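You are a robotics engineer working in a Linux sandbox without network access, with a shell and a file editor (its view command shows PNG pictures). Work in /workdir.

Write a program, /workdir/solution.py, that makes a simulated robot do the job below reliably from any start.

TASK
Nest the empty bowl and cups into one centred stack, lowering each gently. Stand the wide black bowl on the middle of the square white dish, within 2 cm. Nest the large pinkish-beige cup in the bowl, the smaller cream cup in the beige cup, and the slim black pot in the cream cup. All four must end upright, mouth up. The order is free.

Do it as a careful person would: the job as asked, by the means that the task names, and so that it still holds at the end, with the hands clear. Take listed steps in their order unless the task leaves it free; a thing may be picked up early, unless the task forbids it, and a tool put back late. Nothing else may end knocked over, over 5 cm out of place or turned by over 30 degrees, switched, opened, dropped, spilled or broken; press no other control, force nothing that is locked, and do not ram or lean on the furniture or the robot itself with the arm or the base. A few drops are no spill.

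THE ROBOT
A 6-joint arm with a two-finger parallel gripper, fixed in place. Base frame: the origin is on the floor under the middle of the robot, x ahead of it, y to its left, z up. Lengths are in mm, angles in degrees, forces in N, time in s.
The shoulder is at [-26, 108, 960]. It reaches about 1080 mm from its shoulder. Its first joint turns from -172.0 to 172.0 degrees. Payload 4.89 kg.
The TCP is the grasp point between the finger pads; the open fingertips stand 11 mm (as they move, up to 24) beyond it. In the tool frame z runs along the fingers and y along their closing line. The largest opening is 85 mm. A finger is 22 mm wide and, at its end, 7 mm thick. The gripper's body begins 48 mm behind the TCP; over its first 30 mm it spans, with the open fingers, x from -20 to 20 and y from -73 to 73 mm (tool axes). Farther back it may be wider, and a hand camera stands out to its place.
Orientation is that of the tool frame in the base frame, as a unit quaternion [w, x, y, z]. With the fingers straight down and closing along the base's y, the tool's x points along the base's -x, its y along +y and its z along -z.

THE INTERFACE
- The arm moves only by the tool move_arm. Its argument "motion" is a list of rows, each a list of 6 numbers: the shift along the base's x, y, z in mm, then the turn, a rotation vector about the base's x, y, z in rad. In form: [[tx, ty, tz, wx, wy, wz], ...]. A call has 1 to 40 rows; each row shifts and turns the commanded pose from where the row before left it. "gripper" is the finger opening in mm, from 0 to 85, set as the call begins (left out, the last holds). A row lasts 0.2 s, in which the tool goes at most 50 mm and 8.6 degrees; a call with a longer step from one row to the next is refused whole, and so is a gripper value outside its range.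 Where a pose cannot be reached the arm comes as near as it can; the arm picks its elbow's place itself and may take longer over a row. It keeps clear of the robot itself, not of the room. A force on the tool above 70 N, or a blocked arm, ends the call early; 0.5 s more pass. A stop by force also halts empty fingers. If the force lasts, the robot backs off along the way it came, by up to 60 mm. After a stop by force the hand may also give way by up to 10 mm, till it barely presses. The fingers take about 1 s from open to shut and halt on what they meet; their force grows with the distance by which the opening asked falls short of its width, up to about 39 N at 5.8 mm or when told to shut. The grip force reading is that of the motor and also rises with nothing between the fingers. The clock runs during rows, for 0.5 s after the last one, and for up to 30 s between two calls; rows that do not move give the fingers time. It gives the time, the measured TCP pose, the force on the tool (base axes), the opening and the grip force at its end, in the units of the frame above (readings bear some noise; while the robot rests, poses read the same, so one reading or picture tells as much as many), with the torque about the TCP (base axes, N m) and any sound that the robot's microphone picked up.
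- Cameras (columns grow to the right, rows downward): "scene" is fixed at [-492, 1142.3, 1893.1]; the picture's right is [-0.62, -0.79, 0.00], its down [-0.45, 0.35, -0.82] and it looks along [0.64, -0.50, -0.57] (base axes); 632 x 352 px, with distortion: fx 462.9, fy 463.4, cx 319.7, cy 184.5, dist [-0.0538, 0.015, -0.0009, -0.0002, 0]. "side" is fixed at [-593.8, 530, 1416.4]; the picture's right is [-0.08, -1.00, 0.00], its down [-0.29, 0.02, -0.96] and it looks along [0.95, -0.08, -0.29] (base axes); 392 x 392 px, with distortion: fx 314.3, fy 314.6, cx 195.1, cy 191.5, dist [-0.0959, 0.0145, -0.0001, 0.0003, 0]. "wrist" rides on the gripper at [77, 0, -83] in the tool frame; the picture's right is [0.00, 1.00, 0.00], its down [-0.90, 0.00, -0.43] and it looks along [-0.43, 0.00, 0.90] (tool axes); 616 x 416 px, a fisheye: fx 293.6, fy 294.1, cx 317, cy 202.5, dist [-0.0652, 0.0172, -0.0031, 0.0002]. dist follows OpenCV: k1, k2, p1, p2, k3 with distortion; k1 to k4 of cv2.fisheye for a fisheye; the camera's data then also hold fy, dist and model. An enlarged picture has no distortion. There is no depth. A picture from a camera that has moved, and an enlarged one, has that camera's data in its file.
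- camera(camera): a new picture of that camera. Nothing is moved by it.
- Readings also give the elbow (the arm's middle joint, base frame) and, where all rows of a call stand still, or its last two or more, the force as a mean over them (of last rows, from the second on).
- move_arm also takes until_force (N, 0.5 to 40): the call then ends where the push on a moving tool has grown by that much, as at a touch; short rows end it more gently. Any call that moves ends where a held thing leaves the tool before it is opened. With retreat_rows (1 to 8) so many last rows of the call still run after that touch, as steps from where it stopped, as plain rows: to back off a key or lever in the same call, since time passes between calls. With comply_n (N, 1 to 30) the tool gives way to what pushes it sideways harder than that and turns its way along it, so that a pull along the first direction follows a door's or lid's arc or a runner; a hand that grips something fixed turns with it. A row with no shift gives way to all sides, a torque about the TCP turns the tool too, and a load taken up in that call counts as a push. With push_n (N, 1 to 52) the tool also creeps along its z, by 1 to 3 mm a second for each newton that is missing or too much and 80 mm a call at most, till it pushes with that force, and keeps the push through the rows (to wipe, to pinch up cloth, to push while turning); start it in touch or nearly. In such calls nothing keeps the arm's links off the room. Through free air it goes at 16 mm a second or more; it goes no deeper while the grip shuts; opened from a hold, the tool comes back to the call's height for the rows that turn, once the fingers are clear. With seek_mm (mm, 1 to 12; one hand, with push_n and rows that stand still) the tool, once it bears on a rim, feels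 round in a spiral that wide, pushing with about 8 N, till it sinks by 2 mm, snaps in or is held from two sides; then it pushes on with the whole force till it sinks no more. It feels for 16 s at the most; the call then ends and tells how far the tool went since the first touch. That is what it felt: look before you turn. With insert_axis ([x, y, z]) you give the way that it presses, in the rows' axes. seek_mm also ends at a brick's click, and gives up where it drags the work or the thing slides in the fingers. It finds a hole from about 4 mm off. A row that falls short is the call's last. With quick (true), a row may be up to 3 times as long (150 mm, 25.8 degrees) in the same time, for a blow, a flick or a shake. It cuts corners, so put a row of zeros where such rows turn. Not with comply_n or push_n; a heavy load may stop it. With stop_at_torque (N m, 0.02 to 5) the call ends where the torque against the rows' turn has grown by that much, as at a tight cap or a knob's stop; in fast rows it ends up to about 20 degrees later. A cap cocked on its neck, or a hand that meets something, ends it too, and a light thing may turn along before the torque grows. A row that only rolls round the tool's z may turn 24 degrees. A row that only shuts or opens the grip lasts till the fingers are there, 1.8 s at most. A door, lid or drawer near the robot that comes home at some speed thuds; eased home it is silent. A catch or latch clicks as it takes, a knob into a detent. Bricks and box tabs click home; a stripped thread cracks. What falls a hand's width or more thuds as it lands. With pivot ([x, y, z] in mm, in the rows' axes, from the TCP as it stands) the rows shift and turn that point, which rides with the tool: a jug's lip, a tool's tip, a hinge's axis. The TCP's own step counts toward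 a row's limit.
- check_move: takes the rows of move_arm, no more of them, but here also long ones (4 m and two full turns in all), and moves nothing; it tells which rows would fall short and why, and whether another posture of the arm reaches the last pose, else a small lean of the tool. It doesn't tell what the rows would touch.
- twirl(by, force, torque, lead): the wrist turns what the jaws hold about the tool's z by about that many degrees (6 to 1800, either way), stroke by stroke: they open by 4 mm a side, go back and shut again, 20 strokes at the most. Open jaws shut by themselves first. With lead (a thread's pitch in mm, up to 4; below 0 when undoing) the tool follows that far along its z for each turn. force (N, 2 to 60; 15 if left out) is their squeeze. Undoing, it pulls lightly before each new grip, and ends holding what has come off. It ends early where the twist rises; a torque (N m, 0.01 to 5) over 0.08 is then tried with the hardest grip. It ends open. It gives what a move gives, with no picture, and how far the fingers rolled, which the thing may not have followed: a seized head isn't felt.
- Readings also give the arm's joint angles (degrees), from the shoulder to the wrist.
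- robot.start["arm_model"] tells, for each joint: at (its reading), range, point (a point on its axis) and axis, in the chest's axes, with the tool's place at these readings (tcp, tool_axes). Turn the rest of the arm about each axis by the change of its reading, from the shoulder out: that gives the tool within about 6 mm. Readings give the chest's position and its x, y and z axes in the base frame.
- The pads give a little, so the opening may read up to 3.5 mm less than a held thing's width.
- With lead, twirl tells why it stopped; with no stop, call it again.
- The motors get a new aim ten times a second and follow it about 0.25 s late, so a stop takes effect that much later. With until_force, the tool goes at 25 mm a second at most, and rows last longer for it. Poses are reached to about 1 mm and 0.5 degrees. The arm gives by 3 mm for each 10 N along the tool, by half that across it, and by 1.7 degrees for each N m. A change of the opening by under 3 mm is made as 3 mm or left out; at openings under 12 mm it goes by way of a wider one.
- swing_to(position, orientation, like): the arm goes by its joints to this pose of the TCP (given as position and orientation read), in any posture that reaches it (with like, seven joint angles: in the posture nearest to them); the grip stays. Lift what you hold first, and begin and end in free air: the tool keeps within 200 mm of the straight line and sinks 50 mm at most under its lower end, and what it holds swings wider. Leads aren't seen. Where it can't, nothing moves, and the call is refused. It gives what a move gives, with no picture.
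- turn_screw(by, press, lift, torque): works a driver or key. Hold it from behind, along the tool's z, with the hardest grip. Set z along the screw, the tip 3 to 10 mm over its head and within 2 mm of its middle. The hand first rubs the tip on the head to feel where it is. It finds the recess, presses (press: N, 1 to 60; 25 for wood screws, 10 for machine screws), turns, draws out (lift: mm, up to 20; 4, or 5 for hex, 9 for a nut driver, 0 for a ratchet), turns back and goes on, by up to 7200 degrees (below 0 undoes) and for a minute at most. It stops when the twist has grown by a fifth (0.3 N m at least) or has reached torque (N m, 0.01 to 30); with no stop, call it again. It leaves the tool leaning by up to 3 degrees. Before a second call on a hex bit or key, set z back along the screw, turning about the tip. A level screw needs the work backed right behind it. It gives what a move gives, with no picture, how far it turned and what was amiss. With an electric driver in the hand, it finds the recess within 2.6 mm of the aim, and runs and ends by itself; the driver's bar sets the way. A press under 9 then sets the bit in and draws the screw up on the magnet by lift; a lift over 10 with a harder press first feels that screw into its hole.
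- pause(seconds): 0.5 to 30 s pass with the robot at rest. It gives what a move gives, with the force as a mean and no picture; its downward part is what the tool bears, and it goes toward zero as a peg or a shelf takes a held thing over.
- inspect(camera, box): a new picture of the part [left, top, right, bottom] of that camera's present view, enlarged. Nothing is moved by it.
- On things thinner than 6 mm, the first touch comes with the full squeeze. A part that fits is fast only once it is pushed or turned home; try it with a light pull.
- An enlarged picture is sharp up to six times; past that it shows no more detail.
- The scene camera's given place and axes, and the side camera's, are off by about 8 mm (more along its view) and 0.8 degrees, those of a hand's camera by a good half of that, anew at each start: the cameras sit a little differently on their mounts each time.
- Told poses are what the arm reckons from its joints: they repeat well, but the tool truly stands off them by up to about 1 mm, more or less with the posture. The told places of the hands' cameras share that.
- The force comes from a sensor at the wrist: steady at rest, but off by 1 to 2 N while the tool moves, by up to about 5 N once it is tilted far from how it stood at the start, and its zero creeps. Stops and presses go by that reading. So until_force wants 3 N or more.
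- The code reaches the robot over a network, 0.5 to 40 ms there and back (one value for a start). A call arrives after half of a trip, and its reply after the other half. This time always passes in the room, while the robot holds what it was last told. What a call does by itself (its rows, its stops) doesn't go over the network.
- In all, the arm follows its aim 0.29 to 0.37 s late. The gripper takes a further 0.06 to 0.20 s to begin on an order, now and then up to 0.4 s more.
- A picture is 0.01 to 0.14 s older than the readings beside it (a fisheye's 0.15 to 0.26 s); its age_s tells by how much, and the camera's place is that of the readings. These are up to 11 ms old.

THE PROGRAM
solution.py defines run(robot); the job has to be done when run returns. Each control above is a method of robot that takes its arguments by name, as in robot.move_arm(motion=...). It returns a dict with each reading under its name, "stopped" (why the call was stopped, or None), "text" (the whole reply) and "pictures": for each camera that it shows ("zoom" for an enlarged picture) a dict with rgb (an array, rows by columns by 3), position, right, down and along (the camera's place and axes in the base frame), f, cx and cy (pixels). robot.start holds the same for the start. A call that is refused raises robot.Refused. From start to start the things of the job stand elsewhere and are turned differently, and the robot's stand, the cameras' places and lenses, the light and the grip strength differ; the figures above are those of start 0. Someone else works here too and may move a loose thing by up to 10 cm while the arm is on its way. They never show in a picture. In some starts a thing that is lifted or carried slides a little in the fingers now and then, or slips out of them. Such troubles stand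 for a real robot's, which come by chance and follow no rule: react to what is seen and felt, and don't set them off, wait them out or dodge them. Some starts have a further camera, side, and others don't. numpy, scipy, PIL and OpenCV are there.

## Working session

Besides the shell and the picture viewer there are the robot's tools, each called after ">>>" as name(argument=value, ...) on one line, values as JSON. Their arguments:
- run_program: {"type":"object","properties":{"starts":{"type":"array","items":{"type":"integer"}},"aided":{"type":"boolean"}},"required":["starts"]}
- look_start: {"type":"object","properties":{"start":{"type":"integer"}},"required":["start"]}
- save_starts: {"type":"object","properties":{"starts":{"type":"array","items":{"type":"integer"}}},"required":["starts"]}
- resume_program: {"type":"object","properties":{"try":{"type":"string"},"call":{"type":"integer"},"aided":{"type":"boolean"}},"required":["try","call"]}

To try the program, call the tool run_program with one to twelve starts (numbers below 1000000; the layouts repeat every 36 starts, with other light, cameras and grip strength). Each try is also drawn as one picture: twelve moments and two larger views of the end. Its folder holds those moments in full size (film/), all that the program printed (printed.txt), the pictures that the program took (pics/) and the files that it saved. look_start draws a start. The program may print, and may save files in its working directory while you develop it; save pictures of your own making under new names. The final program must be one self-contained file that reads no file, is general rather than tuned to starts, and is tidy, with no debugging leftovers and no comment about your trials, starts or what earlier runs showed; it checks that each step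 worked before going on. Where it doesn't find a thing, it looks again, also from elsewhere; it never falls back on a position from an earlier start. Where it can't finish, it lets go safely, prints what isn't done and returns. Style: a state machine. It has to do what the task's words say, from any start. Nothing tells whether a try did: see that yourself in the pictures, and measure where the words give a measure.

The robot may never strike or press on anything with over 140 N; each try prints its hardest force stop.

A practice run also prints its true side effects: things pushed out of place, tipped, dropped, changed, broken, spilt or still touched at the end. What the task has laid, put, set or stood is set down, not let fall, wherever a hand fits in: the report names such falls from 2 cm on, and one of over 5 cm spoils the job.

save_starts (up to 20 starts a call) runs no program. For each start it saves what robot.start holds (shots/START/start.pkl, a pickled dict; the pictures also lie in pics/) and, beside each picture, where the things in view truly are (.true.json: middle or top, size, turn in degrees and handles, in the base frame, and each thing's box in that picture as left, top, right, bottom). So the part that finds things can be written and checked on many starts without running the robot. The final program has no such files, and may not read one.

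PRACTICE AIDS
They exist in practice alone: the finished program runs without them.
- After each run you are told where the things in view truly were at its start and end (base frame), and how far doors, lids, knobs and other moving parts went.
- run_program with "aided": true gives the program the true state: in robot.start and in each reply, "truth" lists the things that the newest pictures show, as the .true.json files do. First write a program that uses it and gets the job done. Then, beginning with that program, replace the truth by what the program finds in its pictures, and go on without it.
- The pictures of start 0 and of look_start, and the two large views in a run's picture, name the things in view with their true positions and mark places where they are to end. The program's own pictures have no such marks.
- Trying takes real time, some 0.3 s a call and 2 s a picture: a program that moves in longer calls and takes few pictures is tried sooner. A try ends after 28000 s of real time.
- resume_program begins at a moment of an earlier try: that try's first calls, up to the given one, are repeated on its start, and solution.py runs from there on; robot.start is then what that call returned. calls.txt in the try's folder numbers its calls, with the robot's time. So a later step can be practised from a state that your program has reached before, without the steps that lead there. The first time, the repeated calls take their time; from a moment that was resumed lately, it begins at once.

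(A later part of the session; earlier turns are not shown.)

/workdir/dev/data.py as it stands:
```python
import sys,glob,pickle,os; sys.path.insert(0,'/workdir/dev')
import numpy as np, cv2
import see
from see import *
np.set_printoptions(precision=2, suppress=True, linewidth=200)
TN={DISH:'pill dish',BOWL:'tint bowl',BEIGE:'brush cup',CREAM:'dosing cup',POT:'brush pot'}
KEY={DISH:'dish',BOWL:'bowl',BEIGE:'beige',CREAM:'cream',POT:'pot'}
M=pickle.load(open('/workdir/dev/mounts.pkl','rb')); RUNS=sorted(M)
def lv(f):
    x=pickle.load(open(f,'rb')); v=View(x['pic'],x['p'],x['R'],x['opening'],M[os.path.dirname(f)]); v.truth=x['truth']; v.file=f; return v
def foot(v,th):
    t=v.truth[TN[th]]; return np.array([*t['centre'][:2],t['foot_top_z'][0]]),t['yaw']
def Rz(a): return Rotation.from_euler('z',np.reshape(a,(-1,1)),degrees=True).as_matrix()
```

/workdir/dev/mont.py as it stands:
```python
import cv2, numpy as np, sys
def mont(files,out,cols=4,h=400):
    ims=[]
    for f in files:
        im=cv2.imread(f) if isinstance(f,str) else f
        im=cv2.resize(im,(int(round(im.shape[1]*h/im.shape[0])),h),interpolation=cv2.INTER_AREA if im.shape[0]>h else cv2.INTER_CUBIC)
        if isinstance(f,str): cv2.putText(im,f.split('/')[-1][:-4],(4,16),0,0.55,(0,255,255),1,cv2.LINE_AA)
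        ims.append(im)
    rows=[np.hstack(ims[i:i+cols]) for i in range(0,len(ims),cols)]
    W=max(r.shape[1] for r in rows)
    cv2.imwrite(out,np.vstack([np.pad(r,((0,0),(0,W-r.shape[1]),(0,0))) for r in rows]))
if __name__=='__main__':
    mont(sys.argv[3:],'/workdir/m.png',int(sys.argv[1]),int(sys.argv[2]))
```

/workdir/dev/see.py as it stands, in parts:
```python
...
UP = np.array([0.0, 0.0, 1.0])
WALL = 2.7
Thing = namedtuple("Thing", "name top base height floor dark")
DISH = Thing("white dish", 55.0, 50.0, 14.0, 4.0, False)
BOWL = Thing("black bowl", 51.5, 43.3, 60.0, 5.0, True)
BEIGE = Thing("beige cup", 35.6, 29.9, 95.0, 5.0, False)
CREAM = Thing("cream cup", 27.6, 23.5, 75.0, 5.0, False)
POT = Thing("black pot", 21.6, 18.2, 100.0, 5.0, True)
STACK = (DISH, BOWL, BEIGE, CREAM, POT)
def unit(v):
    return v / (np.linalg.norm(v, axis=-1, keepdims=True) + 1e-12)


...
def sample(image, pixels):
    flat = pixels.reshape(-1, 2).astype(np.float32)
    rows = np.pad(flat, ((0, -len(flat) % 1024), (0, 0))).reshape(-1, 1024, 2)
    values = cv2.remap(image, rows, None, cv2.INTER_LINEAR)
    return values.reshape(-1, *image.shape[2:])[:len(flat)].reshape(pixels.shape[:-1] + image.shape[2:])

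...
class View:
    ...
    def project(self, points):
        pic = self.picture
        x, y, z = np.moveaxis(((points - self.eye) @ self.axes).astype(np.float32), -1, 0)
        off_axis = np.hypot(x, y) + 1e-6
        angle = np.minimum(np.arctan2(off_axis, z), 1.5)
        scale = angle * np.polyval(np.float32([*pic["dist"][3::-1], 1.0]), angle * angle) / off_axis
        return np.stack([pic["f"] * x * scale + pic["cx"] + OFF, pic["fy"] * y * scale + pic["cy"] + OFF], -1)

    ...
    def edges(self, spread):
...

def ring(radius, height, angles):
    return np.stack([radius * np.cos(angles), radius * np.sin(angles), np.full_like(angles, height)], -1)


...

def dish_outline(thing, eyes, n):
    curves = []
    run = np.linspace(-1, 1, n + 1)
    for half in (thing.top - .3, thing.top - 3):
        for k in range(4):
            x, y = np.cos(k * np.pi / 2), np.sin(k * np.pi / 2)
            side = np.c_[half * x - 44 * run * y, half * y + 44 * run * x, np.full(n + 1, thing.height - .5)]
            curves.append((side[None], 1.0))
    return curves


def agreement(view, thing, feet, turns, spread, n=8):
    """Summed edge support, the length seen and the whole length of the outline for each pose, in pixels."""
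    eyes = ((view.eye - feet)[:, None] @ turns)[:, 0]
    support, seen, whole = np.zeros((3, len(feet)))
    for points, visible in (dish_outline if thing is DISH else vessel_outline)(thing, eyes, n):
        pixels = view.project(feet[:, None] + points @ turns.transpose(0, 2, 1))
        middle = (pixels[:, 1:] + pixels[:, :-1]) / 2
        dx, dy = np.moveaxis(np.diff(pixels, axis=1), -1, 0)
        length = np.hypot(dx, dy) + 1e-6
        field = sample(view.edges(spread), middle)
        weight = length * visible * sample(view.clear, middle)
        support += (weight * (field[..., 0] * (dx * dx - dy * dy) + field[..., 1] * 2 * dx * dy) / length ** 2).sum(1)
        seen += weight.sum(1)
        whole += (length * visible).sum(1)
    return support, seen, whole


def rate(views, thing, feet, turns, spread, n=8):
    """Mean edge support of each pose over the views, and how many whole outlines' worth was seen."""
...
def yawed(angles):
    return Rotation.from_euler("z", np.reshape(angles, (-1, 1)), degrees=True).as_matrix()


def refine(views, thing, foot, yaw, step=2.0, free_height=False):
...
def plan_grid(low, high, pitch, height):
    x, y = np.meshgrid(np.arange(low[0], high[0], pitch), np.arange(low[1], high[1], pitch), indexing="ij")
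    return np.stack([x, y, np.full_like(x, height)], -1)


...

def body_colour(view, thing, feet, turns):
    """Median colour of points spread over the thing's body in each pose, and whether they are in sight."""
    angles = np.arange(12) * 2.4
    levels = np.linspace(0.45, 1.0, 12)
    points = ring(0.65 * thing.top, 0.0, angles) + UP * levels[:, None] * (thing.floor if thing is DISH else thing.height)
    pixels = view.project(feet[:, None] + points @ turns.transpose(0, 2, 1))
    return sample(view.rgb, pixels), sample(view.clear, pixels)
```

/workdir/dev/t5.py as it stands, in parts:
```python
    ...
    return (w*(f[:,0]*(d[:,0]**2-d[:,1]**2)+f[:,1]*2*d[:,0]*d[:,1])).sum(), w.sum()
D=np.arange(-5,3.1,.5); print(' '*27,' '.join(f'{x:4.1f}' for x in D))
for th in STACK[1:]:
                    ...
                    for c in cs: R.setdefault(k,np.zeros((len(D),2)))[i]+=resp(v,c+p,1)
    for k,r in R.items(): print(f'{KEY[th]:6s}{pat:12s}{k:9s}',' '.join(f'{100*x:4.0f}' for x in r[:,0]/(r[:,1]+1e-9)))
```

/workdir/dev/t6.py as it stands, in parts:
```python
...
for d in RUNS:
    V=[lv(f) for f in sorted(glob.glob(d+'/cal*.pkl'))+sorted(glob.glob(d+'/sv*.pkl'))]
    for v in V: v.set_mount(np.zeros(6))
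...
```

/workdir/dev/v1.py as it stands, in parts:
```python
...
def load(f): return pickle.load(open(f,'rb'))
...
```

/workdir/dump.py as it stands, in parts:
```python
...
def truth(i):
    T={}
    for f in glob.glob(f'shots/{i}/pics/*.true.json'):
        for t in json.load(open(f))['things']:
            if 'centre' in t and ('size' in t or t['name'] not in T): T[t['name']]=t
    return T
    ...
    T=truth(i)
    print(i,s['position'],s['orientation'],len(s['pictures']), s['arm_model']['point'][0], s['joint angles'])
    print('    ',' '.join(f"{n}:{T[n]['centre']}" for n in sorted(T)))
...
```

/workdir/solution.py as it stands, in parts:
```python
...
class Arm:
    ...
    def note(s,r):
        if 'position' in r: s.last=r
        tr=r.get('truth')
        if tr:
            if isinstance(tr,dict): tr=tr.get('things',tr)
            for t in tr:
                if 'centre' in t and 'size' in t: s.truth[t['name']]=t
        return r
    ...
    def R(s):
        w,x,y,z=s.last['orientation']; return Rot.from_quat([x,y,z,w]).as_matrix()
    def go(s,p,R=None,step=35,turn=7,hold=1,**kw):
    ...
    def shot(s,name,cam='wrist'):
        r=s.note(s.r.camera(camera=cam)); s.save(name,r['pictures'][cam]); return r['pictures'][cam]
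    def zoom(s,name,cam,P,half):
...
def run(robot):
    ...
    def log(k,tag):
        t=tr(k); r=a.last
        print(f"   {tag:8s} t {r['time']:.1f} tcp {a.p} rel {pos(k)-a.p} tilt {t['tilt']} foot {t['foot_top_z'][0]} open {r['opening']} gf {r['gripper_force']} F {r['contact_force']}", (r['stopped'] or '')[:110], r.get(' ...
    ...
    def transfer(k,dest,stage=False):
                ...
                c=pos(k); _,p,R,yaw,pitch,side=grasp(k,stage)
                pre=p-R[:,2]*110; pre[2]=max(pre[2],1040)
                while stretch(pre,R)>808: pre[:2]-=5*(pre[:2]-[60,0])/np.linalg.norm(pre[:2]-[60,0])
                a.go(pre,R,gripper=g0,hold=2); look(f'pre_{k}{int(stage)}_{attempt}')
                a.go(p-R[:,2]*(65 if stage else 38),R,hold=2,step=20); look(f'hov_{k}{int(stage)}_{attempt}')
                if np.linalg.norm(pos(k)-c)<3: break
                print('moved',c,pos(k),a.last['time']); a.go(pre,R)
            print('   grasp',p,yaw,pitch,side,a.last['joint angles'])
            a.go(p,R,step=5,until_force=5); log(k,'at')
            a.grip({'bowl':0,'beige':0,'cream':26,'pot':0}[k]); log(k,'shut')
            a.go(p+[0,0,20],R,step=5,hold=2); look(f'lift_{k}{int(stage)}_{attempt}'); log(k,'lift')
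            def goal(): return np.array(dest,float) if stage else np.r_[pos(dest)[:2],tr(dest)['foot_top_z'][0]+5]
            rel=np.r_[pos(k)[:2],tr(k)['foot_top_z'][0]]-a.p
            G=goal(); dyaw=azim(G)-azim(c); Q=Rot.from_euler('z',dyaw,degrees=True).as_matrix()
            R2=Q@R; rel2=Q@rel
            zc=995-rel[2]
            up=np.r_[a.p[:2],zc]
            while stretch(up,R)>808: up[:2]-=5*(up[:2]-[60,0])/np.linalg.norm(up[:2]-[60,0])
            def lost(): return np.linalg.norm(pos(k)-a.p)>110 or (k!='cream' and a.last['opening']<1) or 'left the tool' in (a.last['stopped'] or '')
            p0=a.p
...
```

```bash
cd /workdir/dev; python3 - <<'E'
s=open('see.py').read()
s=s[:s.index("def body_colour")]
s=s.replace('''

def ring(''','''
    def paint(self, thing):
        """Where the picture has the thing's colour, judged against the counter's grey."""
        if thing not in self.fields:
            red, green, blue = np.moveaxis(cv2.GaussianBlur(self.rgb, (0, 0), 1.2) / self.grey, -1, 0)
            light = (red + green + blue) / 3 + 1e-3
            pink, yellow = (red - green) / light, (green - blue) / light
            if thing is DISH:
                mask = (light > 1.05) & (np.abs(pink) < 0.07) & (np.abs(yellow) < 0.07)
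            elif thing is BEIGE:
                mask = (light > 0.15) & (pink > 0.055) & (pink > 0.9 * yellow) & (yellow > -0.02)
            elif thing is CREAM:
                mask = (light > 0.15) & (yellow > 0.04) & (yellow > pink) & (pink > -0.03)
            else:
                mask = light < 0.6
            self.fields[thing] = mask.astype(np.float32)
        return self.fields[thing]


def ring(''',1)
s+='''def tone(views, thing, feet, turns):
    """For each pose, the share of the thing's body that has its colour in the views."""
    heights = np.linspace(0.3, 1.0, 10) * (thing.floor if thing is DISH else thing.height)
    body = feet[:, None] + (ring(0.65 * thing.top, 0.0, np.arange(10) * 2.4) + UP * heights[:, None]) @ turns.transpose(0, 2, 1)
    right = seen = 0.0
    for view in views:
        pixels = view.project(body)
        clear = sample(view.clear, pixels)
        right, seen = right + (clear * sample(view.paint(thing), pixels)).mean(1), seen + clear.mean(1)
    return right / (seen + 0.1)


def candidates(views, thing, centre, half, pitch=4.0):
    feet = plan_grid(centre - half, centre + half, pitch, centre[2]).reshape(-1, 3)
    feet = feet[tone(views, thing, feet, np.eye(3)[None]) > 0.45]
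    if not len(feet): return []
    yaws = np.arange(0.0, 90.0, 9.0) if thing is DISH else np.zeros(1)
    scores = np.array([rate(views, thing, feet, yawed([yaw]), 2.0, 4)[0] for yaw in yaws])
    yaws, scores = yaws[scores.argmax(0)], scores.max(0)
    found = []
    while len(found) < 4 and scores.max() > 0:
        best = scores.argmax()
        pose, score, shown = refine(views, thing, feet[best], yaws[best])
        found.append((score, pose, shown, tone(views, thing, pose[None, :3], np.eye(3)[None])[0]))
        scores[np.linalg.norm(feet - feet[best], axis=1) < 15] = 0
    return sorted(found, key=lambda f: -f[0])
'''
open('see.py','w').write(s)
s=open('data.py').read()
s=s.replace("v.file=f;","v.file=f; v.grey=np.float32(C[os.path.dirname(f)]);").replace("def lv","C=pickle.load(open('/workdir/dev/counter.pkl','rb'))\ndef lv")
open('data.py','w').write(s)
E
cat > t7.py <<'E'
from data import *
import time
for d in RUNS:
    V=[lv(f) for f in sorted(glob.glob(d+'/sv*.pkl'))]; t=time.time(); out=d[-8:]
    for th in STACK:
        p,yaw=foot(V[-1],th); F=candidates(V,th,np.array([600,0,880.]),np.array([520,1100,0]),5.)
        ok=[f for f in F if np.linalg.norm(f[1][:3]-p)<10]; no=[f for f in F if np.linalg.norm(f[1][:3]-p)>=10]
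        out+=f' |{KEY[th][:3]} '+(f'{np.linalg.norm(ok[0][1][:3]-p):.1f} s{ok[0][0]:.2f} t{ok[0][3]:.2f}' if ok else 'MISSING       ')+(f' x{no[0][0]:.2f}' if no else '      ')
    print(out,round(time.time()-t,1))
E
python3 t7.py
```

```text
6_start0 |dis 2.0 s0.51 t0.98 x0.36 |bow 2.7 s0.47 t0.94 x0.27 |bei 0.5 s0.49 t0.97 x0.14 |cre 0.4 s0.37 t0.75 x0.22 |pot 2.3 s0.33 t0.92 x0.25 4.0
6_start1 |dis 2.1 s0.47 t0.98 x0.40 |bow 0.3 s0.50 t0.98 x0.22 |bei 0.8 s0.52 t0.90 x0.19 |cre 0.5 s0.57 t0.96 x0.17 |pot 1.3 s0.35 t0.97 x0.26 3.6
6_start2 |dis 1.6 s0.58 t0.98       |bow 0.4 s0.54 t0.97 x0.21 |bei 0.8 s0.56 t0.97 x0.22 |cre 0.8 s0.59 t0.98 x0.31 |pot 0.6 s0.51 t0.95 x0.25 3.8
6_start3 |dis 1.5 s0.49 t0.98 x0.40 |bow 1.1 s0.52 t0.97 x0.22 |bei 0.7 s0.50 t0.94 x0.21 |cre 0.7 s0.53 t0.98 x0.22 |pot 2.1 s0.49 t0.95 x0.34 3.7
6_start4 |dis 1.6 s0.53 t0.98       |bow 0.9 s0.48 t0.95 x0.16 |bei 1.4 s0.47 t0.98 x0.15 |cre 0.6 s0.58 t0.98 x0.24 |pot 2.5 s0.54 t0.98 x0.27 3.6
6_start5 |dis 2.1 s0.47 t0.98 x0.42 |bow 0.6 s0.52 t0.97 x0.25 |bei 0.6 s0.47 t0.97 x0.18 |cre 0.6 s0.52 t0.95 x0.22 |pot 0.8 s0.41 t0.96 x0.26 3.6
_start12 |dis 1.0 s0.57 t0.98 x0.37 |bow 0.4 s0.55 t0.97 x0.29 |bei 0.9 s0.56 t0.98 x0.19 |cre 0.9 s0.63 t0.96 x0.15 |pot 2.0 s0.41 t0.95 x0.34 3.7
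_start13 |dis 3.2 s0.45 t0.98 x0.40 |bow 3.0 s0.47 t0.90 x0.22 |bei 2.5 s0.46 t0.98 x0.23 |cre 0.8 s0.54 t0.98 x0.21 |pot 2.4 s0.42 t0.96 x0.25 3.4
_start14 |dis 1.8 s0.47 t0.98       |bow 0.6 s0.47 t0.92 x0.33 |bei 1.4 s0.44 t0.96 x0.16 |cre MISSING        x0.19 |pot 2.1 s0.37 t0.93 x0.32 3.8
_start18 |dis 2.5 s0.57 t0.62 x0.39 |bow 4.4 s0.45 t0.93 x0.21 |bei 0.8 s0.46 t0.97 x0.17 |cre 1.6 s0.51 t0.95 x0.21 |pot 4.4 s0.41 t0.90 x0.37 4.1
_start19 |dis 1.9 s0.52 t0.98 x0.45 |bow 1.3 s0.52 t0.98 x0.21 |bei 0.8 s0.46 t0.96 x0.24 |cre 0.6 s0.51 t0.96 x0.27 |pot 1.8 s0.43 t0.96 x0.25 4.8
_start22 |dis 2.5 s0.47 t0.98 x0.38 |bow 0.9 s0.43 t0.90 x0.20 |bei 0.5 s0.47 t0.89 x0.20 |cre 0.3 s0.47 t0.97 x0.22 |pot 1.2 s0.27 t0.94 x0.23 3.5
_start24 |dis 1.5 s0.51 t0.98 x0.40 |bow 2.3 s0.48 t0.97 x0.26 |bei 0.5 s0.52 t0.96 x0.23 |cre 0.2 s0.59 t0.98 x0.19 |pot 3.6 s0.49 t0.96 x0.42 4.0
_start27 |dis 3.0 s0.52 t0.98 x0.44 |bow 3.0 s0.40 t0.93 x0.24 |bei 0.2 s0.53 t0.93 x0.20 |cre 0.6 s0.55 t0.98 x0.29 |pot 1.8 s0.50 t0.97 x0.27 4.2
_start32 |dis 2.4 s0.52 t0.97 x0.33 |bow 0.7 s0.42 t0.97 x0.17 |bei 0.7 s0.44 t0.98 x0.15 |cre 0.5 s0.49 t0.97 x0.21 |pot 2.8 s0.37 t0.95 x0.27 3.8
_start35 |dis 2.1 s0.43 t0.98 x0.40 |bow 1.1 s0.47 t0.95 x0.24 |bei 0.4 s0.50 t0.96 x0.18 |cre 3.0 s0.45 t0.91 x0.30 |pot 1.4 s0.46 t0.96 x0.23 4.1
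7_start7 |dis 2.1 s0.50 t0.98 x0.37 |bow 0.8 s0.46 t0.96 x0.21 |bei 1.0 s0.41 t0.91 x0.21 |cre MISSING        x0.21 |pot 1.1 s0.46 t0.96 x0.26 3.5
7_start9 |dis 0.8 s0.47 t0.98 x0.35 |bow 0.5 s0.49 t0.98 x0.18 |bei 1.1 s0.44 t0.93 x0.20 |cre MISSING        x0.21 |pot 1.6 s0.52 t0.96 x0.25 3.7
```

```bash
cd /workdir/dev; cat > t7.py <<'E'
from data import *
import time
for d in RUNS[::2]:
    V=[lv(f) for f in sorted(glob.glob(d+'/sv*.pkl'))]; t=time.time(); out=d[-8:]
    for th in (DISH,POT):
        p,yaw=foot(V[-1],th); F=candidates(V,th,np.array([600,0,880.]),np.array([520,1100,0]),5.)
        out+=f' |{KEY[th][:3]} '+' '.join(f'({f[1][0]-p[0]:.0f},{f[1][1]-p[1]:.0f}) s{f[0]:.2f} n{f[2]:.1f} t{f[3]:.1f};' for f in F[:3])
    print(out)
E
python3 t7.py; python3 mont.py 3 330 ../runs/007_start19/sv[0-4].png ../runs/007_start9/sv0.png
```

```text
6_start0 |dis (1,-2) s0.51 n4.4 t1.0; (397,-779) s0.36 n1.7 t0.5; (398,-776) s0.35 n1.7 t0.6; |pot (-0,2) s0.33 n1.0 t0.9; (-75,-999) s0.25 n0.1 t0.0; (-208,-151) s0.24 n1.1 t0.9;
6_start2 |dis (0,-2) s0.58 n5.0 t1.0; (9,-2) s0.45 n5.0 t1.0; (-0,-8) s0.43 n5.0 t1.0; |pot (-0,-0) s0.51 n2.3 t1.0; (0,2) s0.49 n2.3 t1.0; (-482,-29) s0.25 n0.5 t0.9;
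6_start4 |dis (2,-0) s0.53 n5.0 t1.0; (7,0) s0.41 n5.0 t1.0; (1,5) s0.34 n5.0 t1.0; |pot (1,2) s0.54 n3.8 t1.0; (0,-5) s0.47 n3.8 t1.0; (1,9) s0.44 n3.8 t0.9;
_start12 |dis (-0,-1) s0.57 n5.0 t1.0; (4,1) s0.41 n5.0 t1.0; (4,-10) s0.37 n5.0 t1.0; |pot (-1,2) s0.41 n3.0 t0.9; (-2,-4) s0.37 n3.0 t1.0; (-0,10) s0.34 n3.0 t0.9;
_start14 |dis (0,-2) s0.47 n5.0 t1.0; (9,-1) s0.36 n5.0 t1.0; (1,-7) s0.35 n5.0 t1.0; |pot (1,2) s0.37 n1.9 t0.9; (1,-4) s0.34 n1.9 t0.9; (1,10) s0.32 n1.8 t0.9;
_start19 |dis (1,-2) s0.52 n5.0 t1.0; (468,-729) s0.45 n1.9 t0.5; (468,-732) s0.44 n1.9 t0.6; |pot (0,2) s0.43 n2.4 t1.0; (2,5) s0.42 n2.4 t1.0; (-3,-9) s0.32 n2.4 t0.9;
_start24 |dis (1,-1) s0.51 n5.0 t1.0; (395,-713) s0.40 n1.9 t0.5; (396,-719) s0.38 n2.0 t0.5; |pot (1,3) s0.49 n2.3 t1.0; (-0,-3) s0.44 n2.4 t1.0; (3,11) s0.42 n2.2 t0.9;
_start32 |dis (2,1) s0.52 n2.7 t1.0; (2,-7) s0.41 n2.6 t1.0; (484,-564) s0.33 n2.1 t0.5; |pot (0,3) s0.37 n1.8 t0.9; (-3,36) s0.27 n1.3 t0.8; (373,-1432) s0.26 n0.3 t0.8;
7_start7 |dis (1,-2) s0.50 n4.5 t1.0; (441,-719) s0.37 n1.8 t0.5; (2,3) s0.36 n4.5 t1.0; |pot (-1,-0) s0.46 n2.4 t1.0; (-3,-6) s0.38 n2.4 t1.0; (420,-1387) s0.26 n0.4 t0.9;
```

View /workdir/m.png

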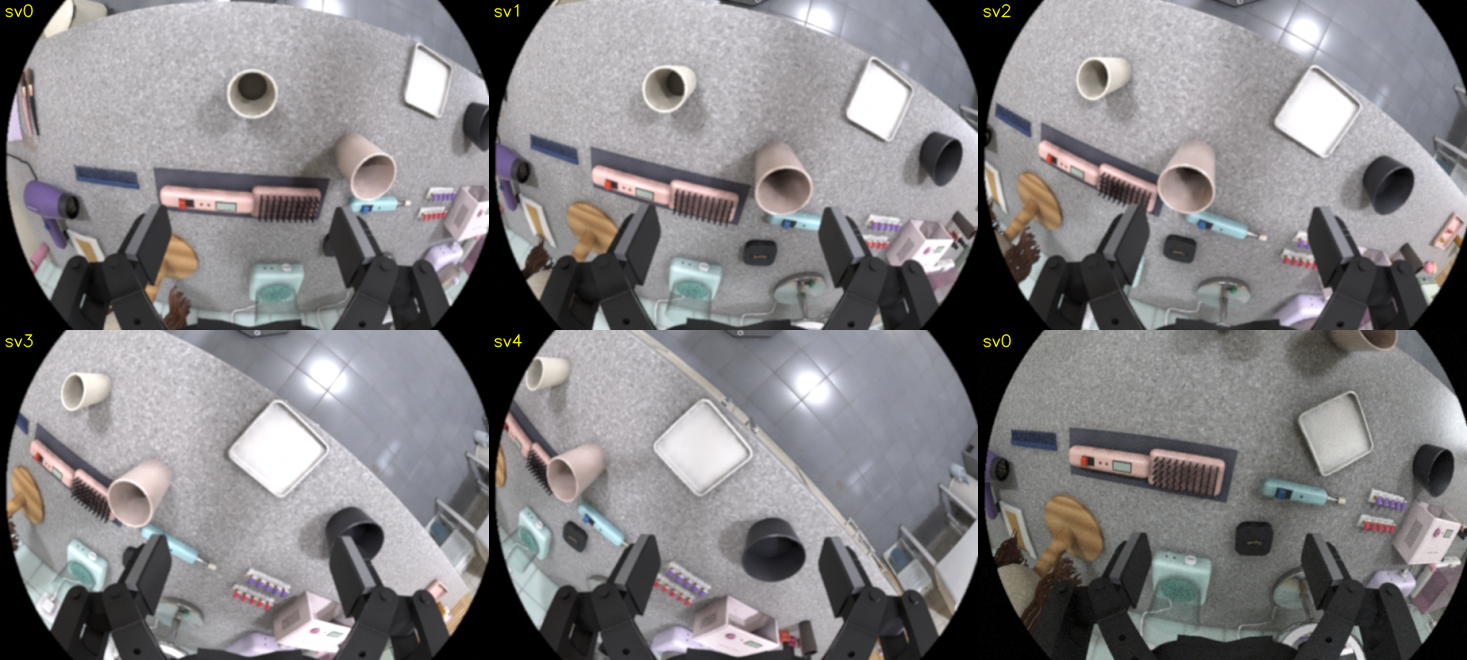

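```bash
cd /workdir/dev; cat > t8.py <<'E'
from data import *
R={th:[] for th in STACK}
for d in RUNS:
    for f in sorted(glob.glob(d+'/pre*0_0.pkl')+glob.glob(d+'/pre*1_0.pkl')+glob.glob(d+'/sv[13].pkl')):
        v=lv(f)
        for th in STACK:
            p,yaw=foot(v,th)
            for c in candidates([v],th,np.r_[v.tcp[:2],880.],np.array([220,220,0]),4.):
                if np.linalg.norm(c[1][:2]-p[:2])>25 and c[2]>.6 and c[3]>.7: R[th].append((round(float(c[0]),2),round(float(c[2]),2),round(float(c[3]),2),f[14:-4],(c[1][:2]-p[:2]).round().tolist()))
for th in R:
    print(KEY[th],len(R[th]))
    for r in sorted(R[th])[::-1][:5]: print('   ',r)
def resp(v,P):
    px=v.project(P); d=unit(np.gradient(px,axis=0)); f=sample(v.edges(.3),px); w=sample(v.clear,px)
    return (w*(f[:,0]*(d[:,0]**2-d[:,1]**2)+f[:,1]*2*d[:,0]*d[:,1])).sum(), w.sum()
D=np.arange(-9,3.1,.5); print(' '*18,' '.join(f'{x:4.1f}' for x in D)); R={}
for d in RUNS:
    for f in glob.glob(d+'/cal*.pkl')+glob.glob(d+'/sv*.pkl')+glob.glob(d+'/near_bowl*.pkl'):
        v=lv(f); p,yaw=foot(v,DISH)
        for k in range(4):
            Q=Rz(yaw+90*k)[0]; e=(v.eye-p)@Q; a=np.degrees(np.arctan2(e[0]-55,e[2])); key=int(np.digitize(a,[-25,-8,8,25]))
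            for z in (14,0 if key>=3 else 4):
              for i,x in enumerate(D): R.setdefault((z,key),np.zeros((len(D),2)))[i]+=resp(v,np.c_[np.full(20,55+x),np.linspace(-38,38,20),np.full(20,z)]@Q.T+p)
for k in sorted(R): r=R[k]; print(f'{str(k):18s}',' '.join(f'{100*x:4.0f}' for x in r[:,0]/(r[:,1]+1e-9)))
E
python3 t8.py
```

```text
dish 70
    (0.33, 1.0, 0.73, '006_start1/pre_pot0_0', [173.0, 332.0])
    (0.32, 0.97, 0.91, '007_start7/pre_pot0_0', [326.0, 425.0])
    (0.3, 0.75, 0.8, '006_start1/pre_pot0_0', [174.0, 226.0])
    (0.29, 1.0, 0.73, '007_start7/pre_pot0_0', [271.0, 424.0])
    (0.29, 0.7, 0.75, '006_start0/pre_pot0_0', [190.0, 259.0])
bowl 37
    (0.19, 0.85, 0.91, '007_start9/pre_beige0_0', [-34.0, -10.0])
    (0.17, 1.0, 0.91, '006_start3/pre_pot1_0', [152.0, 752.0])
    (0.16, 1.0, 0.82, '007_start35/sv1', [-526.0, -356.0])
    (0.16, 1.0, 0.72, '007_start27/pre_beige0_0', [-23.0, -40.0])
    (0.15, 1.0, 0.82, '006_start2/pre_cream0_0', [-7.0, -40.0])
beige 27
    (0.18, 1.0, 0.73, '007_start18/pre_pot1_0', [570.0, 356.0])
    (0.17, 0.66, 0.75, '007_start14/pre_bowl0_0', [67.0, 728.0])
    (0.17, 0.62, 0.78, '007_start9/pre_bowl0_0', [250.0, 408.0])
    (0.15, 0.87, 0.73, '007_start18/pre_pot1_0', [480.0, 202.0])
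    (0.15, 0.71, 0.72, '006_start4/pre_bowl0_0', [48.0, 416.0])
cream 41
    (0.27, 0.8, 0.91, '006_start3/pre_beige0_0', [-90.0, -400.0])
    (0.22, 1.0, 0.91, '007_start7/pre_cream0_0', [-114.0, -213.0])
    (0.22, 1.0, 0.91, '006_start5/pre_beige0_0', [-112.0, -420.0])
    (0.2, 1.0, 0.91, '007_start32/pre_cream0_0', [-142.0, -200.0])
    (0.2, 1.0, 0.91, '006_start0/pre_cream0_0', [-120.0, -212.0])
pot 115
    (0.48, 1.0, 0.91, '007_start12/pre_beige0_0', [2.0, -371.0])
    (0.41, 1.0, 0.91, '007_start12/sv1', [-39.0, -687.0])
    (0.39, 0.66, 0.8, '007_start24/pre_beige0_0', [-63.0, -447.0])
    (0.38, 1.0, 0.91, '006_start4/sv1', [1.0, -548.0])
    (0.38, 1.0, 0.89, '006_start1/sv1', [-202.0, -495.0])
                   -9.0 -8.5 -8.0 -7.5 -7.0 -6.5 -6.0 -5.5 -5.0 -4.5 -4.0 -3.5 -3.0 -2.5 -2.0 -1.5 -1.0 -0.5  0.0  0.5  1.0  1.5  2.0  2.5  3.0
(0, 3)               23   26   29   32   37   43   47   50   53   54   55   56   57   57   56   54   49   42   34   26   19   14   12   11   12
(0, 4)               50   53   55   56   56   55   54   52   50   46   43   39   35   31   28   24   21   19   17   16   16   17   18   20   21
(4, 0)               24   26   28   30   32   33   34   35   36   37   38   38   38   36   32   29   25   23   22   22   24   27   30   33   36
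(4, 1)               21   23   25   27   29   29   29   29   29   29   28   26   25   25   28   32   38   42   45   46   48   51   55   58   59
(4, 2)               26   27   28   30   30   30   29   28   28   28   31   38   45   50   52   53   55   58   62   65   64   58   47   35   24
(14, 0)              27   25   23   22   22   23   26   29   33   36   38   39   40   42   44   48   51   54   56   55   52   46   39   31   23
(14, 1)              29   29   29   29   27   24   22   22   25   31   38   44   47   49   51   53   57   61   62   60   53   42   30   20   14
(14, 2)              26   28   29   29   30   30   29   27   24   25   31   40   48   52   53   54   56   60   65   67   63   53   40   27   18
(14, 3)              16   16   16   16   16   16   16   15   14   15   19   26   34   41   46   49   51   53   55   58   59   59   57   54   48
(14, 4)               6    6    6    6    6    6    6    8   10   13   17   23   28   34   39   45   50   55   58   60   61   61   59   57   54
```

```bash
cd /workdir/dev; python3 - <<'E'
s=open('see.py').read()
a=s.index("def dish_outline"); b=s.index("def agreement")
s=s[:a]+'''def dish_outline(thing, eyes, n):
    """Curves of the square dish, as for a vessel."""
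    curves = []
    for angle in np.arange(4) * np.pi / 2:
        out = np.array([np.cos(angle), np.sin(angle), 0.0])
        run = np.linspace(-0.78, 0.78, n + 1)[None, :, None] * np.cross(UP, out)
        facing = (eyes @ out - thing.top > 0.35 * eyes[:, 2])[:, None]
        for half, height, weight in ((thing.top, thing.height, 1.0), (thing.top - WALL, thing.height, 0.3),
                                     (thing.base, 0.0, facing)):
            curves.append(((out + run) * half + UP * height, weight))
    return curves


'''+s[b:]
s=s.replace('55.0, 50.0, 14.0','54.8, 50.0, 14.0')
open('see.py','w').write(s)
E
cat > t9.py <<'E'
from data import *
for f,o in [('007_start12/pre_beige0_0',[2,-371]),('007_start12/sv1',[-39,-687]),('007_start24/pre_beige0_0',[-63,-447]),('006_start4/sv1',[1,-548]),('006_start1/sv1',[-202,-495])]:
    v=lv(f'/workdir/runs/{f}.pkl'); q=foot(v,POT)[0][:2]+o
    print(f,sorted((round(float(np.linalg.norm(np.array(t['centre'][:2])-q))),n) for n,t in v.truth.items())[:2])
for pat in ['cal5','cal6','cal8','near_bowl0_0','sv2']:
    E=[]
    for d in RUNS:
        for f in glob.glob(f'{d}/{pat}.pkl'):
            v=lv(f); p,yaw=foot(v,DISH); q,s,sh=refine([v],DISH,p+[2,-2,0],yaw+2)
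            if sh>.7: E.append([*((q[:3]-p)@v.tool)[:2],s])
    E=np.array(E); print(pat,len(E),E.mean(0),E.std(0),E.min(0),E.max(0))
E
python3 t9.py
```

```text
007_start12/pre_beige0_0 [(3, 'dosing cup'), (93, 'brush cup')]
007_start12/sv1 [(8, 'dosing cup'), (95, 'brush cup')]
007_start24/pre_beige0_0 [(9, 'dosing cup'), (116, 'brush cup')]
006_start4/sv1 [(6, 'dosing cup'), (140, 'pill dish')]
006_start1/sv1 [(5, 'dosing cup'), (93, 'brush cup')]
cal5 18 [ 0.51 -0.16  0.52] [0.65 0.84 0.02] [-0.49 -1.87  0.48] [1.92 1.02 0.54]
cal6 18 [0.76 0.32 0.44] [0.88 1.17 0.04] [-0.94 -2.17  0.31] [2.79 2.31 0.5 ]
cal8 18 [-0.01  0.17  0.53] [0.53 0.56 0.03] [-1.25 -0.93  0.47] [0.86 1.03 0.58]
near_bowl0_0 17 [0.02 0.7  0.56] [0.4  0.36 0.02] [-0.82  0.03  0.53] [0.98 1.28 0.61]
sv2 17 [ 0.3  -0.33  0.51] [1.08 1.12 0.03] [-2.21 -3.08  0.44] [2.4  0.96 0.55]
```

```bash
cd /workdir; cat > dev/main.py <<'E'
"""Nests the black bowl, the beige cup, the cream cup and the black pot on the white dish.

The wrist camera is calibrated on the counter's grain. Each thing is found by laying its outline
over the pictures, and is lowered until the wrist feels it stand. Units are mm, degrees and N.
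"""
from collections import Counter, namedtuple
from itertools import combinations, product

import cv2
import numpy as np
from scipy.optimize import least_squares
from scipy.spatial.transform import Rotation

# The things: outer radius (for the dish, half the side) at the top and at the base, height, floor.
Thing = namedtuple("Thing", "name top base height floor")
DISH = Thing("white dish", 54.8, 50.0, 14.0, 4.0)
BOWL = Thing("black bowl", 51.5, 43.3, 60.0, 5.0)
BEIGE = Thing("beige cup", 35.6, 29.9, 95.0, 5.0)
CREAM = Thing("cream cup", 27.6, 23.5, 75.0, 5.0)
POT = Thing("black pot", 21.6, 18.2, 100.0, 5.0)
STACK = (DISH, BOWL, BEIGE, CREAM, POT)
WALL = 2.7

# Finger openings to come in, to hold and to let go, and how far the tips reach below the rim.
# The bowl is pinched by its wall. The cream cup sinks below the beige one's rim, so it is held
# from inside. The pot is held by the end that will stand out of the stack.
Grip = namedtuple("Grip", "enter hold leave depth")
GRIPS = {BOWL: Grip(30, 0, 25, 22), BEIGE: Grip(85, 0, 85, 28),
         CREAM: Grip(10, 26, 10, 15), POT: Grip(66, 0, 56, 14)}
SLANT_GRIP = Grip(80, 0, 80, 36)

Calibration = namedtuple("Calibration", "mount counter grey")
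FIRST_GUESS = Calibration(np.zeros(6), 880.0, np.full(3, 145.0))
Sighting = namedtuple("Sighting", "foot yaw score shown")
Pose = namedtuple("Pose", "position tool")

UP = np.array([0.0, 0.0, 1.0])
FINGERS_DOWN = np.diag([-1.0, 1.0, -1.0])
CAMERA = np.array([77.0, 0.0, -83.0])
UPPER_ARM, FOREARM, MAX_STRETCH = 425.0, 392.0, 806.0
FREE_HEIGHT = 170.0     # of the empty hand over the counter, between two places
CARRY_HEIGHT = 130.0    # of a carried thing's foot over the counter
MIN_SCORE = 0.24        # edge support from which an outline counts as seen
OFF_CENTRE = 6.0        # by which a thing may stand off the middle of the one below it
MAX_VISITS = 10         # of one state for one thing


class Stuck(Exception):
    """The job cannot go on."""


# ---------------------------------------------------------------- geometry

def unit(vectors):
    return vectors / (np.linalg.norm(vectors, axis=-1, keepdims=True) + 1e-12)


def apart(a, b):
    """Horizontal distance."""
    return np.linalg.norm((a - b)[..., :2], axis=-1)


def bearing(vector):
    return np.degrees(np.arctan2(vector[1], vector[0]))


def wrapped(angle):
    return (angle + 180.0) % 360.0 - 180.0


def rotation(axis, angles):
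    """Matrix of a turn about the axis "x", "y" or "z"; a stack of them for several angles."""
    return Rotation.from_rotvec(np.multiply.outer(angles, np.eye(3)["xyz".index(axis)]), degrees=True).as_matrix()


def tool_axes(heading, slant=0.0, roll=0.0):
    """Fingers down and closing across the heading, their tips slanted towards it."""
    return rotation("z", heading) @ FINGERS_DOWN @ rotation("x", roll) @ rotation("y", -slant)


def heading_of(tool):
    return bearing(tool[:, 1]) - 90.0


def fingertip(opening):
    """How far the fingertips stand beyond the TCP."""
    return np.interp(opening, [0, 20, 44, 60, 72, 85], [24, 23.8, 21.7, 18.7, 15.5, 11])


def ring(radius, height, radians):
    return np.stack([radius * np.cos(radians), radius * np.sin(radians), np.full_like(radians, height)], -1)


def plan_grid(low, high, pitch, height):
    x, y = np.meshgrid(np.arange(low[0], high[0], pitch), np.arange(low[1], high[1], pitch), indexing="ij")
    return np.stack([x, y, np.full_like(x, height)], -1)


def footprint(thing):
    """Radius of the circle that the thing covers."""
    return 1.35 * thing.top if thing is DISH else thing.top


# ---------------------------------------------------------------- pictures

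def sample(image, pixels):
    """The image's values at the given pixels, zero outside it."""
    flat = pixels.reshape(-1, 2).astype(np.float32)
    rows = np.pad(flat, ((0, -len(flat) % 1024), (0, 0))).reshape(-1, 1024, 2)
    values = cv2.remap(image, rows, None, cv2.INTER_LINEAR).reshape(-1, *image.shape[2:])
    return values[:len(flat)].reshape(pixels.shape[:-1] + image.shape[2:])


class View:
    """A picture of the wrist camera, with the place from which it was taken."""

    def __init__(self, picture, hand, opening, calibration):
        self.picture, self.hand, self.opening = picture, hand, opening
        self.rgb = np.asarray(picture["rgb"], np.float32)
        axes = np.array([picture["right"], picture["down"], picture["along"]], float).T
        self.told = np.array(picture["position"], float), Rotation.from_matrix(axes).as_matrix()
        self.adopt(calibration)

    def placed(self, mount):
        """The camera's position and axes, given its shift and turn on the mount."""
        eye, axes = self.told
        return eye + axes @ mount[:3], axes @ Rotation.from_rotvec(mount[3:6], degrees=True).as_matrix()

    def adopt(self, calibration):
        """Takes over a calibration and marks what the lens shows clear of the fingers."""
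        self.eye, self.axes = self.placed(calibration.mount)
        self.grey, self.maps = calibration.grey, {}
        self.clear = np.zeros(self.rgb.shape[:2], np.float32)
        cv2.circle(self.clear, (round(self.picture["cx"]), round(self.picture["cy"])), round(self.picture["f"]), 1, -1)
        self.clear[:2] = self.clear[-2:] = 0
        tip, gap = fingertip(self.opening), self.opening / 2
        finger = (((-11, 11), (gap, gap + 7), (tip - 8, tip)),
                  ((-11, 11), (gap, gap + 14), (tip - 42, tip - 7)),
                  ((-14, 14), (gap + 2, gap + 20), (tip - 80, tip - 42)),
                  ((-16, 16), (20, 75), (-90, tip - 68)))
        for side, spans in product((1, -1), finger):
            box = np.array(list(product(*(np.linspace(*span, 5) for span in spans)))) * [1, side, 1]
            self.hide(self.hand.position + box @ self.hand.tool.T)

    def hide(self, points):
        """Marks the part of the picture that lies behind a convex body."""
        hull = cv2.convexHull(np.round(self.project(points)).astype(np.int32))
        cv2.fillConvexPoly(self.clear, hull, 0)
        cv2.polylines(self.clear, [hull], True, 0, 4)

    def project(self, points):
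        lens = self.picture
        x, y, z = np.moveaxis(((points - self.eye) @ self.axes).astype(np.float32), -1, 0)
        off_axis = np.hypot(x, y) + 1e-6
        angle = np.minimum(np.arctan2(off_axis, z), 1.5)
        scale = angle * np.polyval(np.float32([*lens["dist"][3::-1], 1.0]), angle * angle) / off_axis
        return np.stack([lens["f"] * x * scale + lens["cx"], lens["fy"] * y * scale + lens["cy"]], -1) - 0.5

    def edges(self, spread):
        """Strength (up to 1) times the cosine and sine of twice each edge's direction."""
        if spread not in self.maps:
            light_and_hue = np.float32([[0.33, 0.33, 0.33], [1.5, -1.5, 0.0], [0.6, 0.6, -1.2]])
            image = cv2.GaussianBlur(self.rgb @ light_and_hue.T, (0, 0), 0.7)
            gx, gy = (cv2.Sobel(image, -1, *order, scale=1 / 8) for order in ((1, 0), (0, 1)))
            xx, yy, xy = (gx * gx).sum(2), (gy * gy).sum(2), (gx * gy).sum(2)
            size = np.sqrt(xx + yy) + 1e-6
            field = np.dstack([yy - xx, -2 * xy]) / (size * (size + 12))[..., None]
            self.maps[spread] = cv2.GaussianBlur(field, (0, 0), spread)
        return self.maps[spread]

    def paint(self, thing):
        """Where the picture has the thing's colour, judged against the counter's grey."""
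        if thing not in self.maps:
            red, green, blue = np.moveaxis(cv2.GaussianBlur(self.rgb, (0, 0), 1.2) / self.grey, -1, 0)
            light = (red + green + blue) / 3 + 1e-3
            pink, yellow = (red - green) / light, (green - blue) / light
            if thing is DISH:
                mask = (light > 1.0) & (np.abs(pink) < 0.09) & (np.abs(yellow) < 0.09)
            elif thing is BEIGE:
                mask = (light > 0.15) & (pink > 0.055) & (pink > 0.9 * yellow) & (yellow > -0.02)
            elif thing is CREAM:
                mask = (light > 0.15) & (yellow > 0.04) & (yellow > pink) & (pink > -0.03)
            else:
                mask = light < 0.6
            self.maps[thing] = mask.astype(np.float32)
        return self.maps[thing]


# ---------------------------------------------------------------- calibration

def grain(view, grid):
    """The fine texture of the counter in plan view, and where the view shows it well."""
    pixels = view.project(grid)
    plan = sample(np.log(view.rgb.mean(2) + 8), pixels)
    detail = cv2.GaussianBlur(plan, (0, 0), 0.8) - cv2.GaussianBlur(plan, (0, 0), 3)
    steep = np.linalg.norm(grid - view.eye, axis=-1) < 1.6 * (view.eye[2] - grid[..., 2])
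    return np.clip(detail, -0.08, 0.08), steep & (sample(view.clear, pixels) > 0.5)


def grain_matches(first, second, reach, half=12):
    """Cells of the first plan view, and by how many cells their texture is shifted in the second."""
    cells, shifts, far = [], [], half + reach
    shared = (first[1] & second[1])[far:-far:2 * half, far:-far:2 * half]
    for a, b in np.argwhere(shared) * 2 * half + far:
        patch = first[0][a - half:a + half + 1, b - half:b + half + 1]
        if not 0.004 < patch.std() < 0.04:
            continue
        fit = cv2.matchTemplate(second[0][a - far:a + far + 1, b - far:b + far + 1], patch, cv2.TM_CCOEFF_NORMED)
        i, j = np.unravel_index(fit.argmax(), fit.shape)
        if fit[i, j] > 0.6 and min(i, j) > 0 and max(i, j) < 2 * reach:
            peak = [(u - w) / (2 * (u - 2 * v + w) - 1e-9) for u, v, w in (fit[i - 1:i + 2, j], fit[i, j - 1:j + 2])]
            cells.append((a, b))
            shifts.append((i - reach + peak[0], j - reach + peak[1], 0.0))
    return np.array(cells), np.array(shifts)


def ray_misses(state, pairs):
    """How far matched rays miss each other on the counter, for a mount error and a counter height."""
    misses = [(state - np.r_[FIRST_GUESS.mount, FIRST_GUESS.counter]) / [10, 10, 10, 1, 1, 1, 20]]
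    for (first, rays), (second, seen) in pairs:
        eye, axes = first.placed(state)
        rays = rays @ axes.T
        spots = eye + rays * (state[6] - eye[2]) / rays[:, 2:]
        eye, axes = second.placed(state)
        misses.append(300 * (unit(spots - eye) @ axes - seen).ravel())
    return np.concatenate(misses)


def calibrate(views, pitch=1.5):
    """The camera's error on its mount and the counter's height and colour; None if too little matches."""
    eyes = np.array([view.eye for view in views])
    state = np.r_[FIRST_GUESS.mount, FIRST_GUESS.counter]
    for reach in (18, 3):
        grid = plan_grid(eyes.min(0) - 300, eyes.max(0) + 300, pitch, state[6])
        plans = [(view, grain(view, grid)) for view in views]
        pairs, colours = [], []
        for (first, first_plan), (second, second_plan) in combinations(plans, 2):
            cells, shifts = grain_matches(first_plan, second_plan, reach)
            if len(cells):
                spots = grid[cells[:, 0], cells[:, 1]]
                pairs.append([(view, unit(points - view.eye) @ view.axes)
                              for view, points in ((first, spots), (second, spots + shifts * pitch))])
                colours.extend(sample(first.rgb, first.project(spots)))
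        if len(colours) < 60:
            return None
        for loss in ("soft_l1", "cauchy"):
            state = least_squares(ray_misses, state, loss=loss, f_scale=0.4, args=(pairs,)).x
        calibration = Calibration(state[:6], state[6], np.median(colours, axis=0))
        for view in views:
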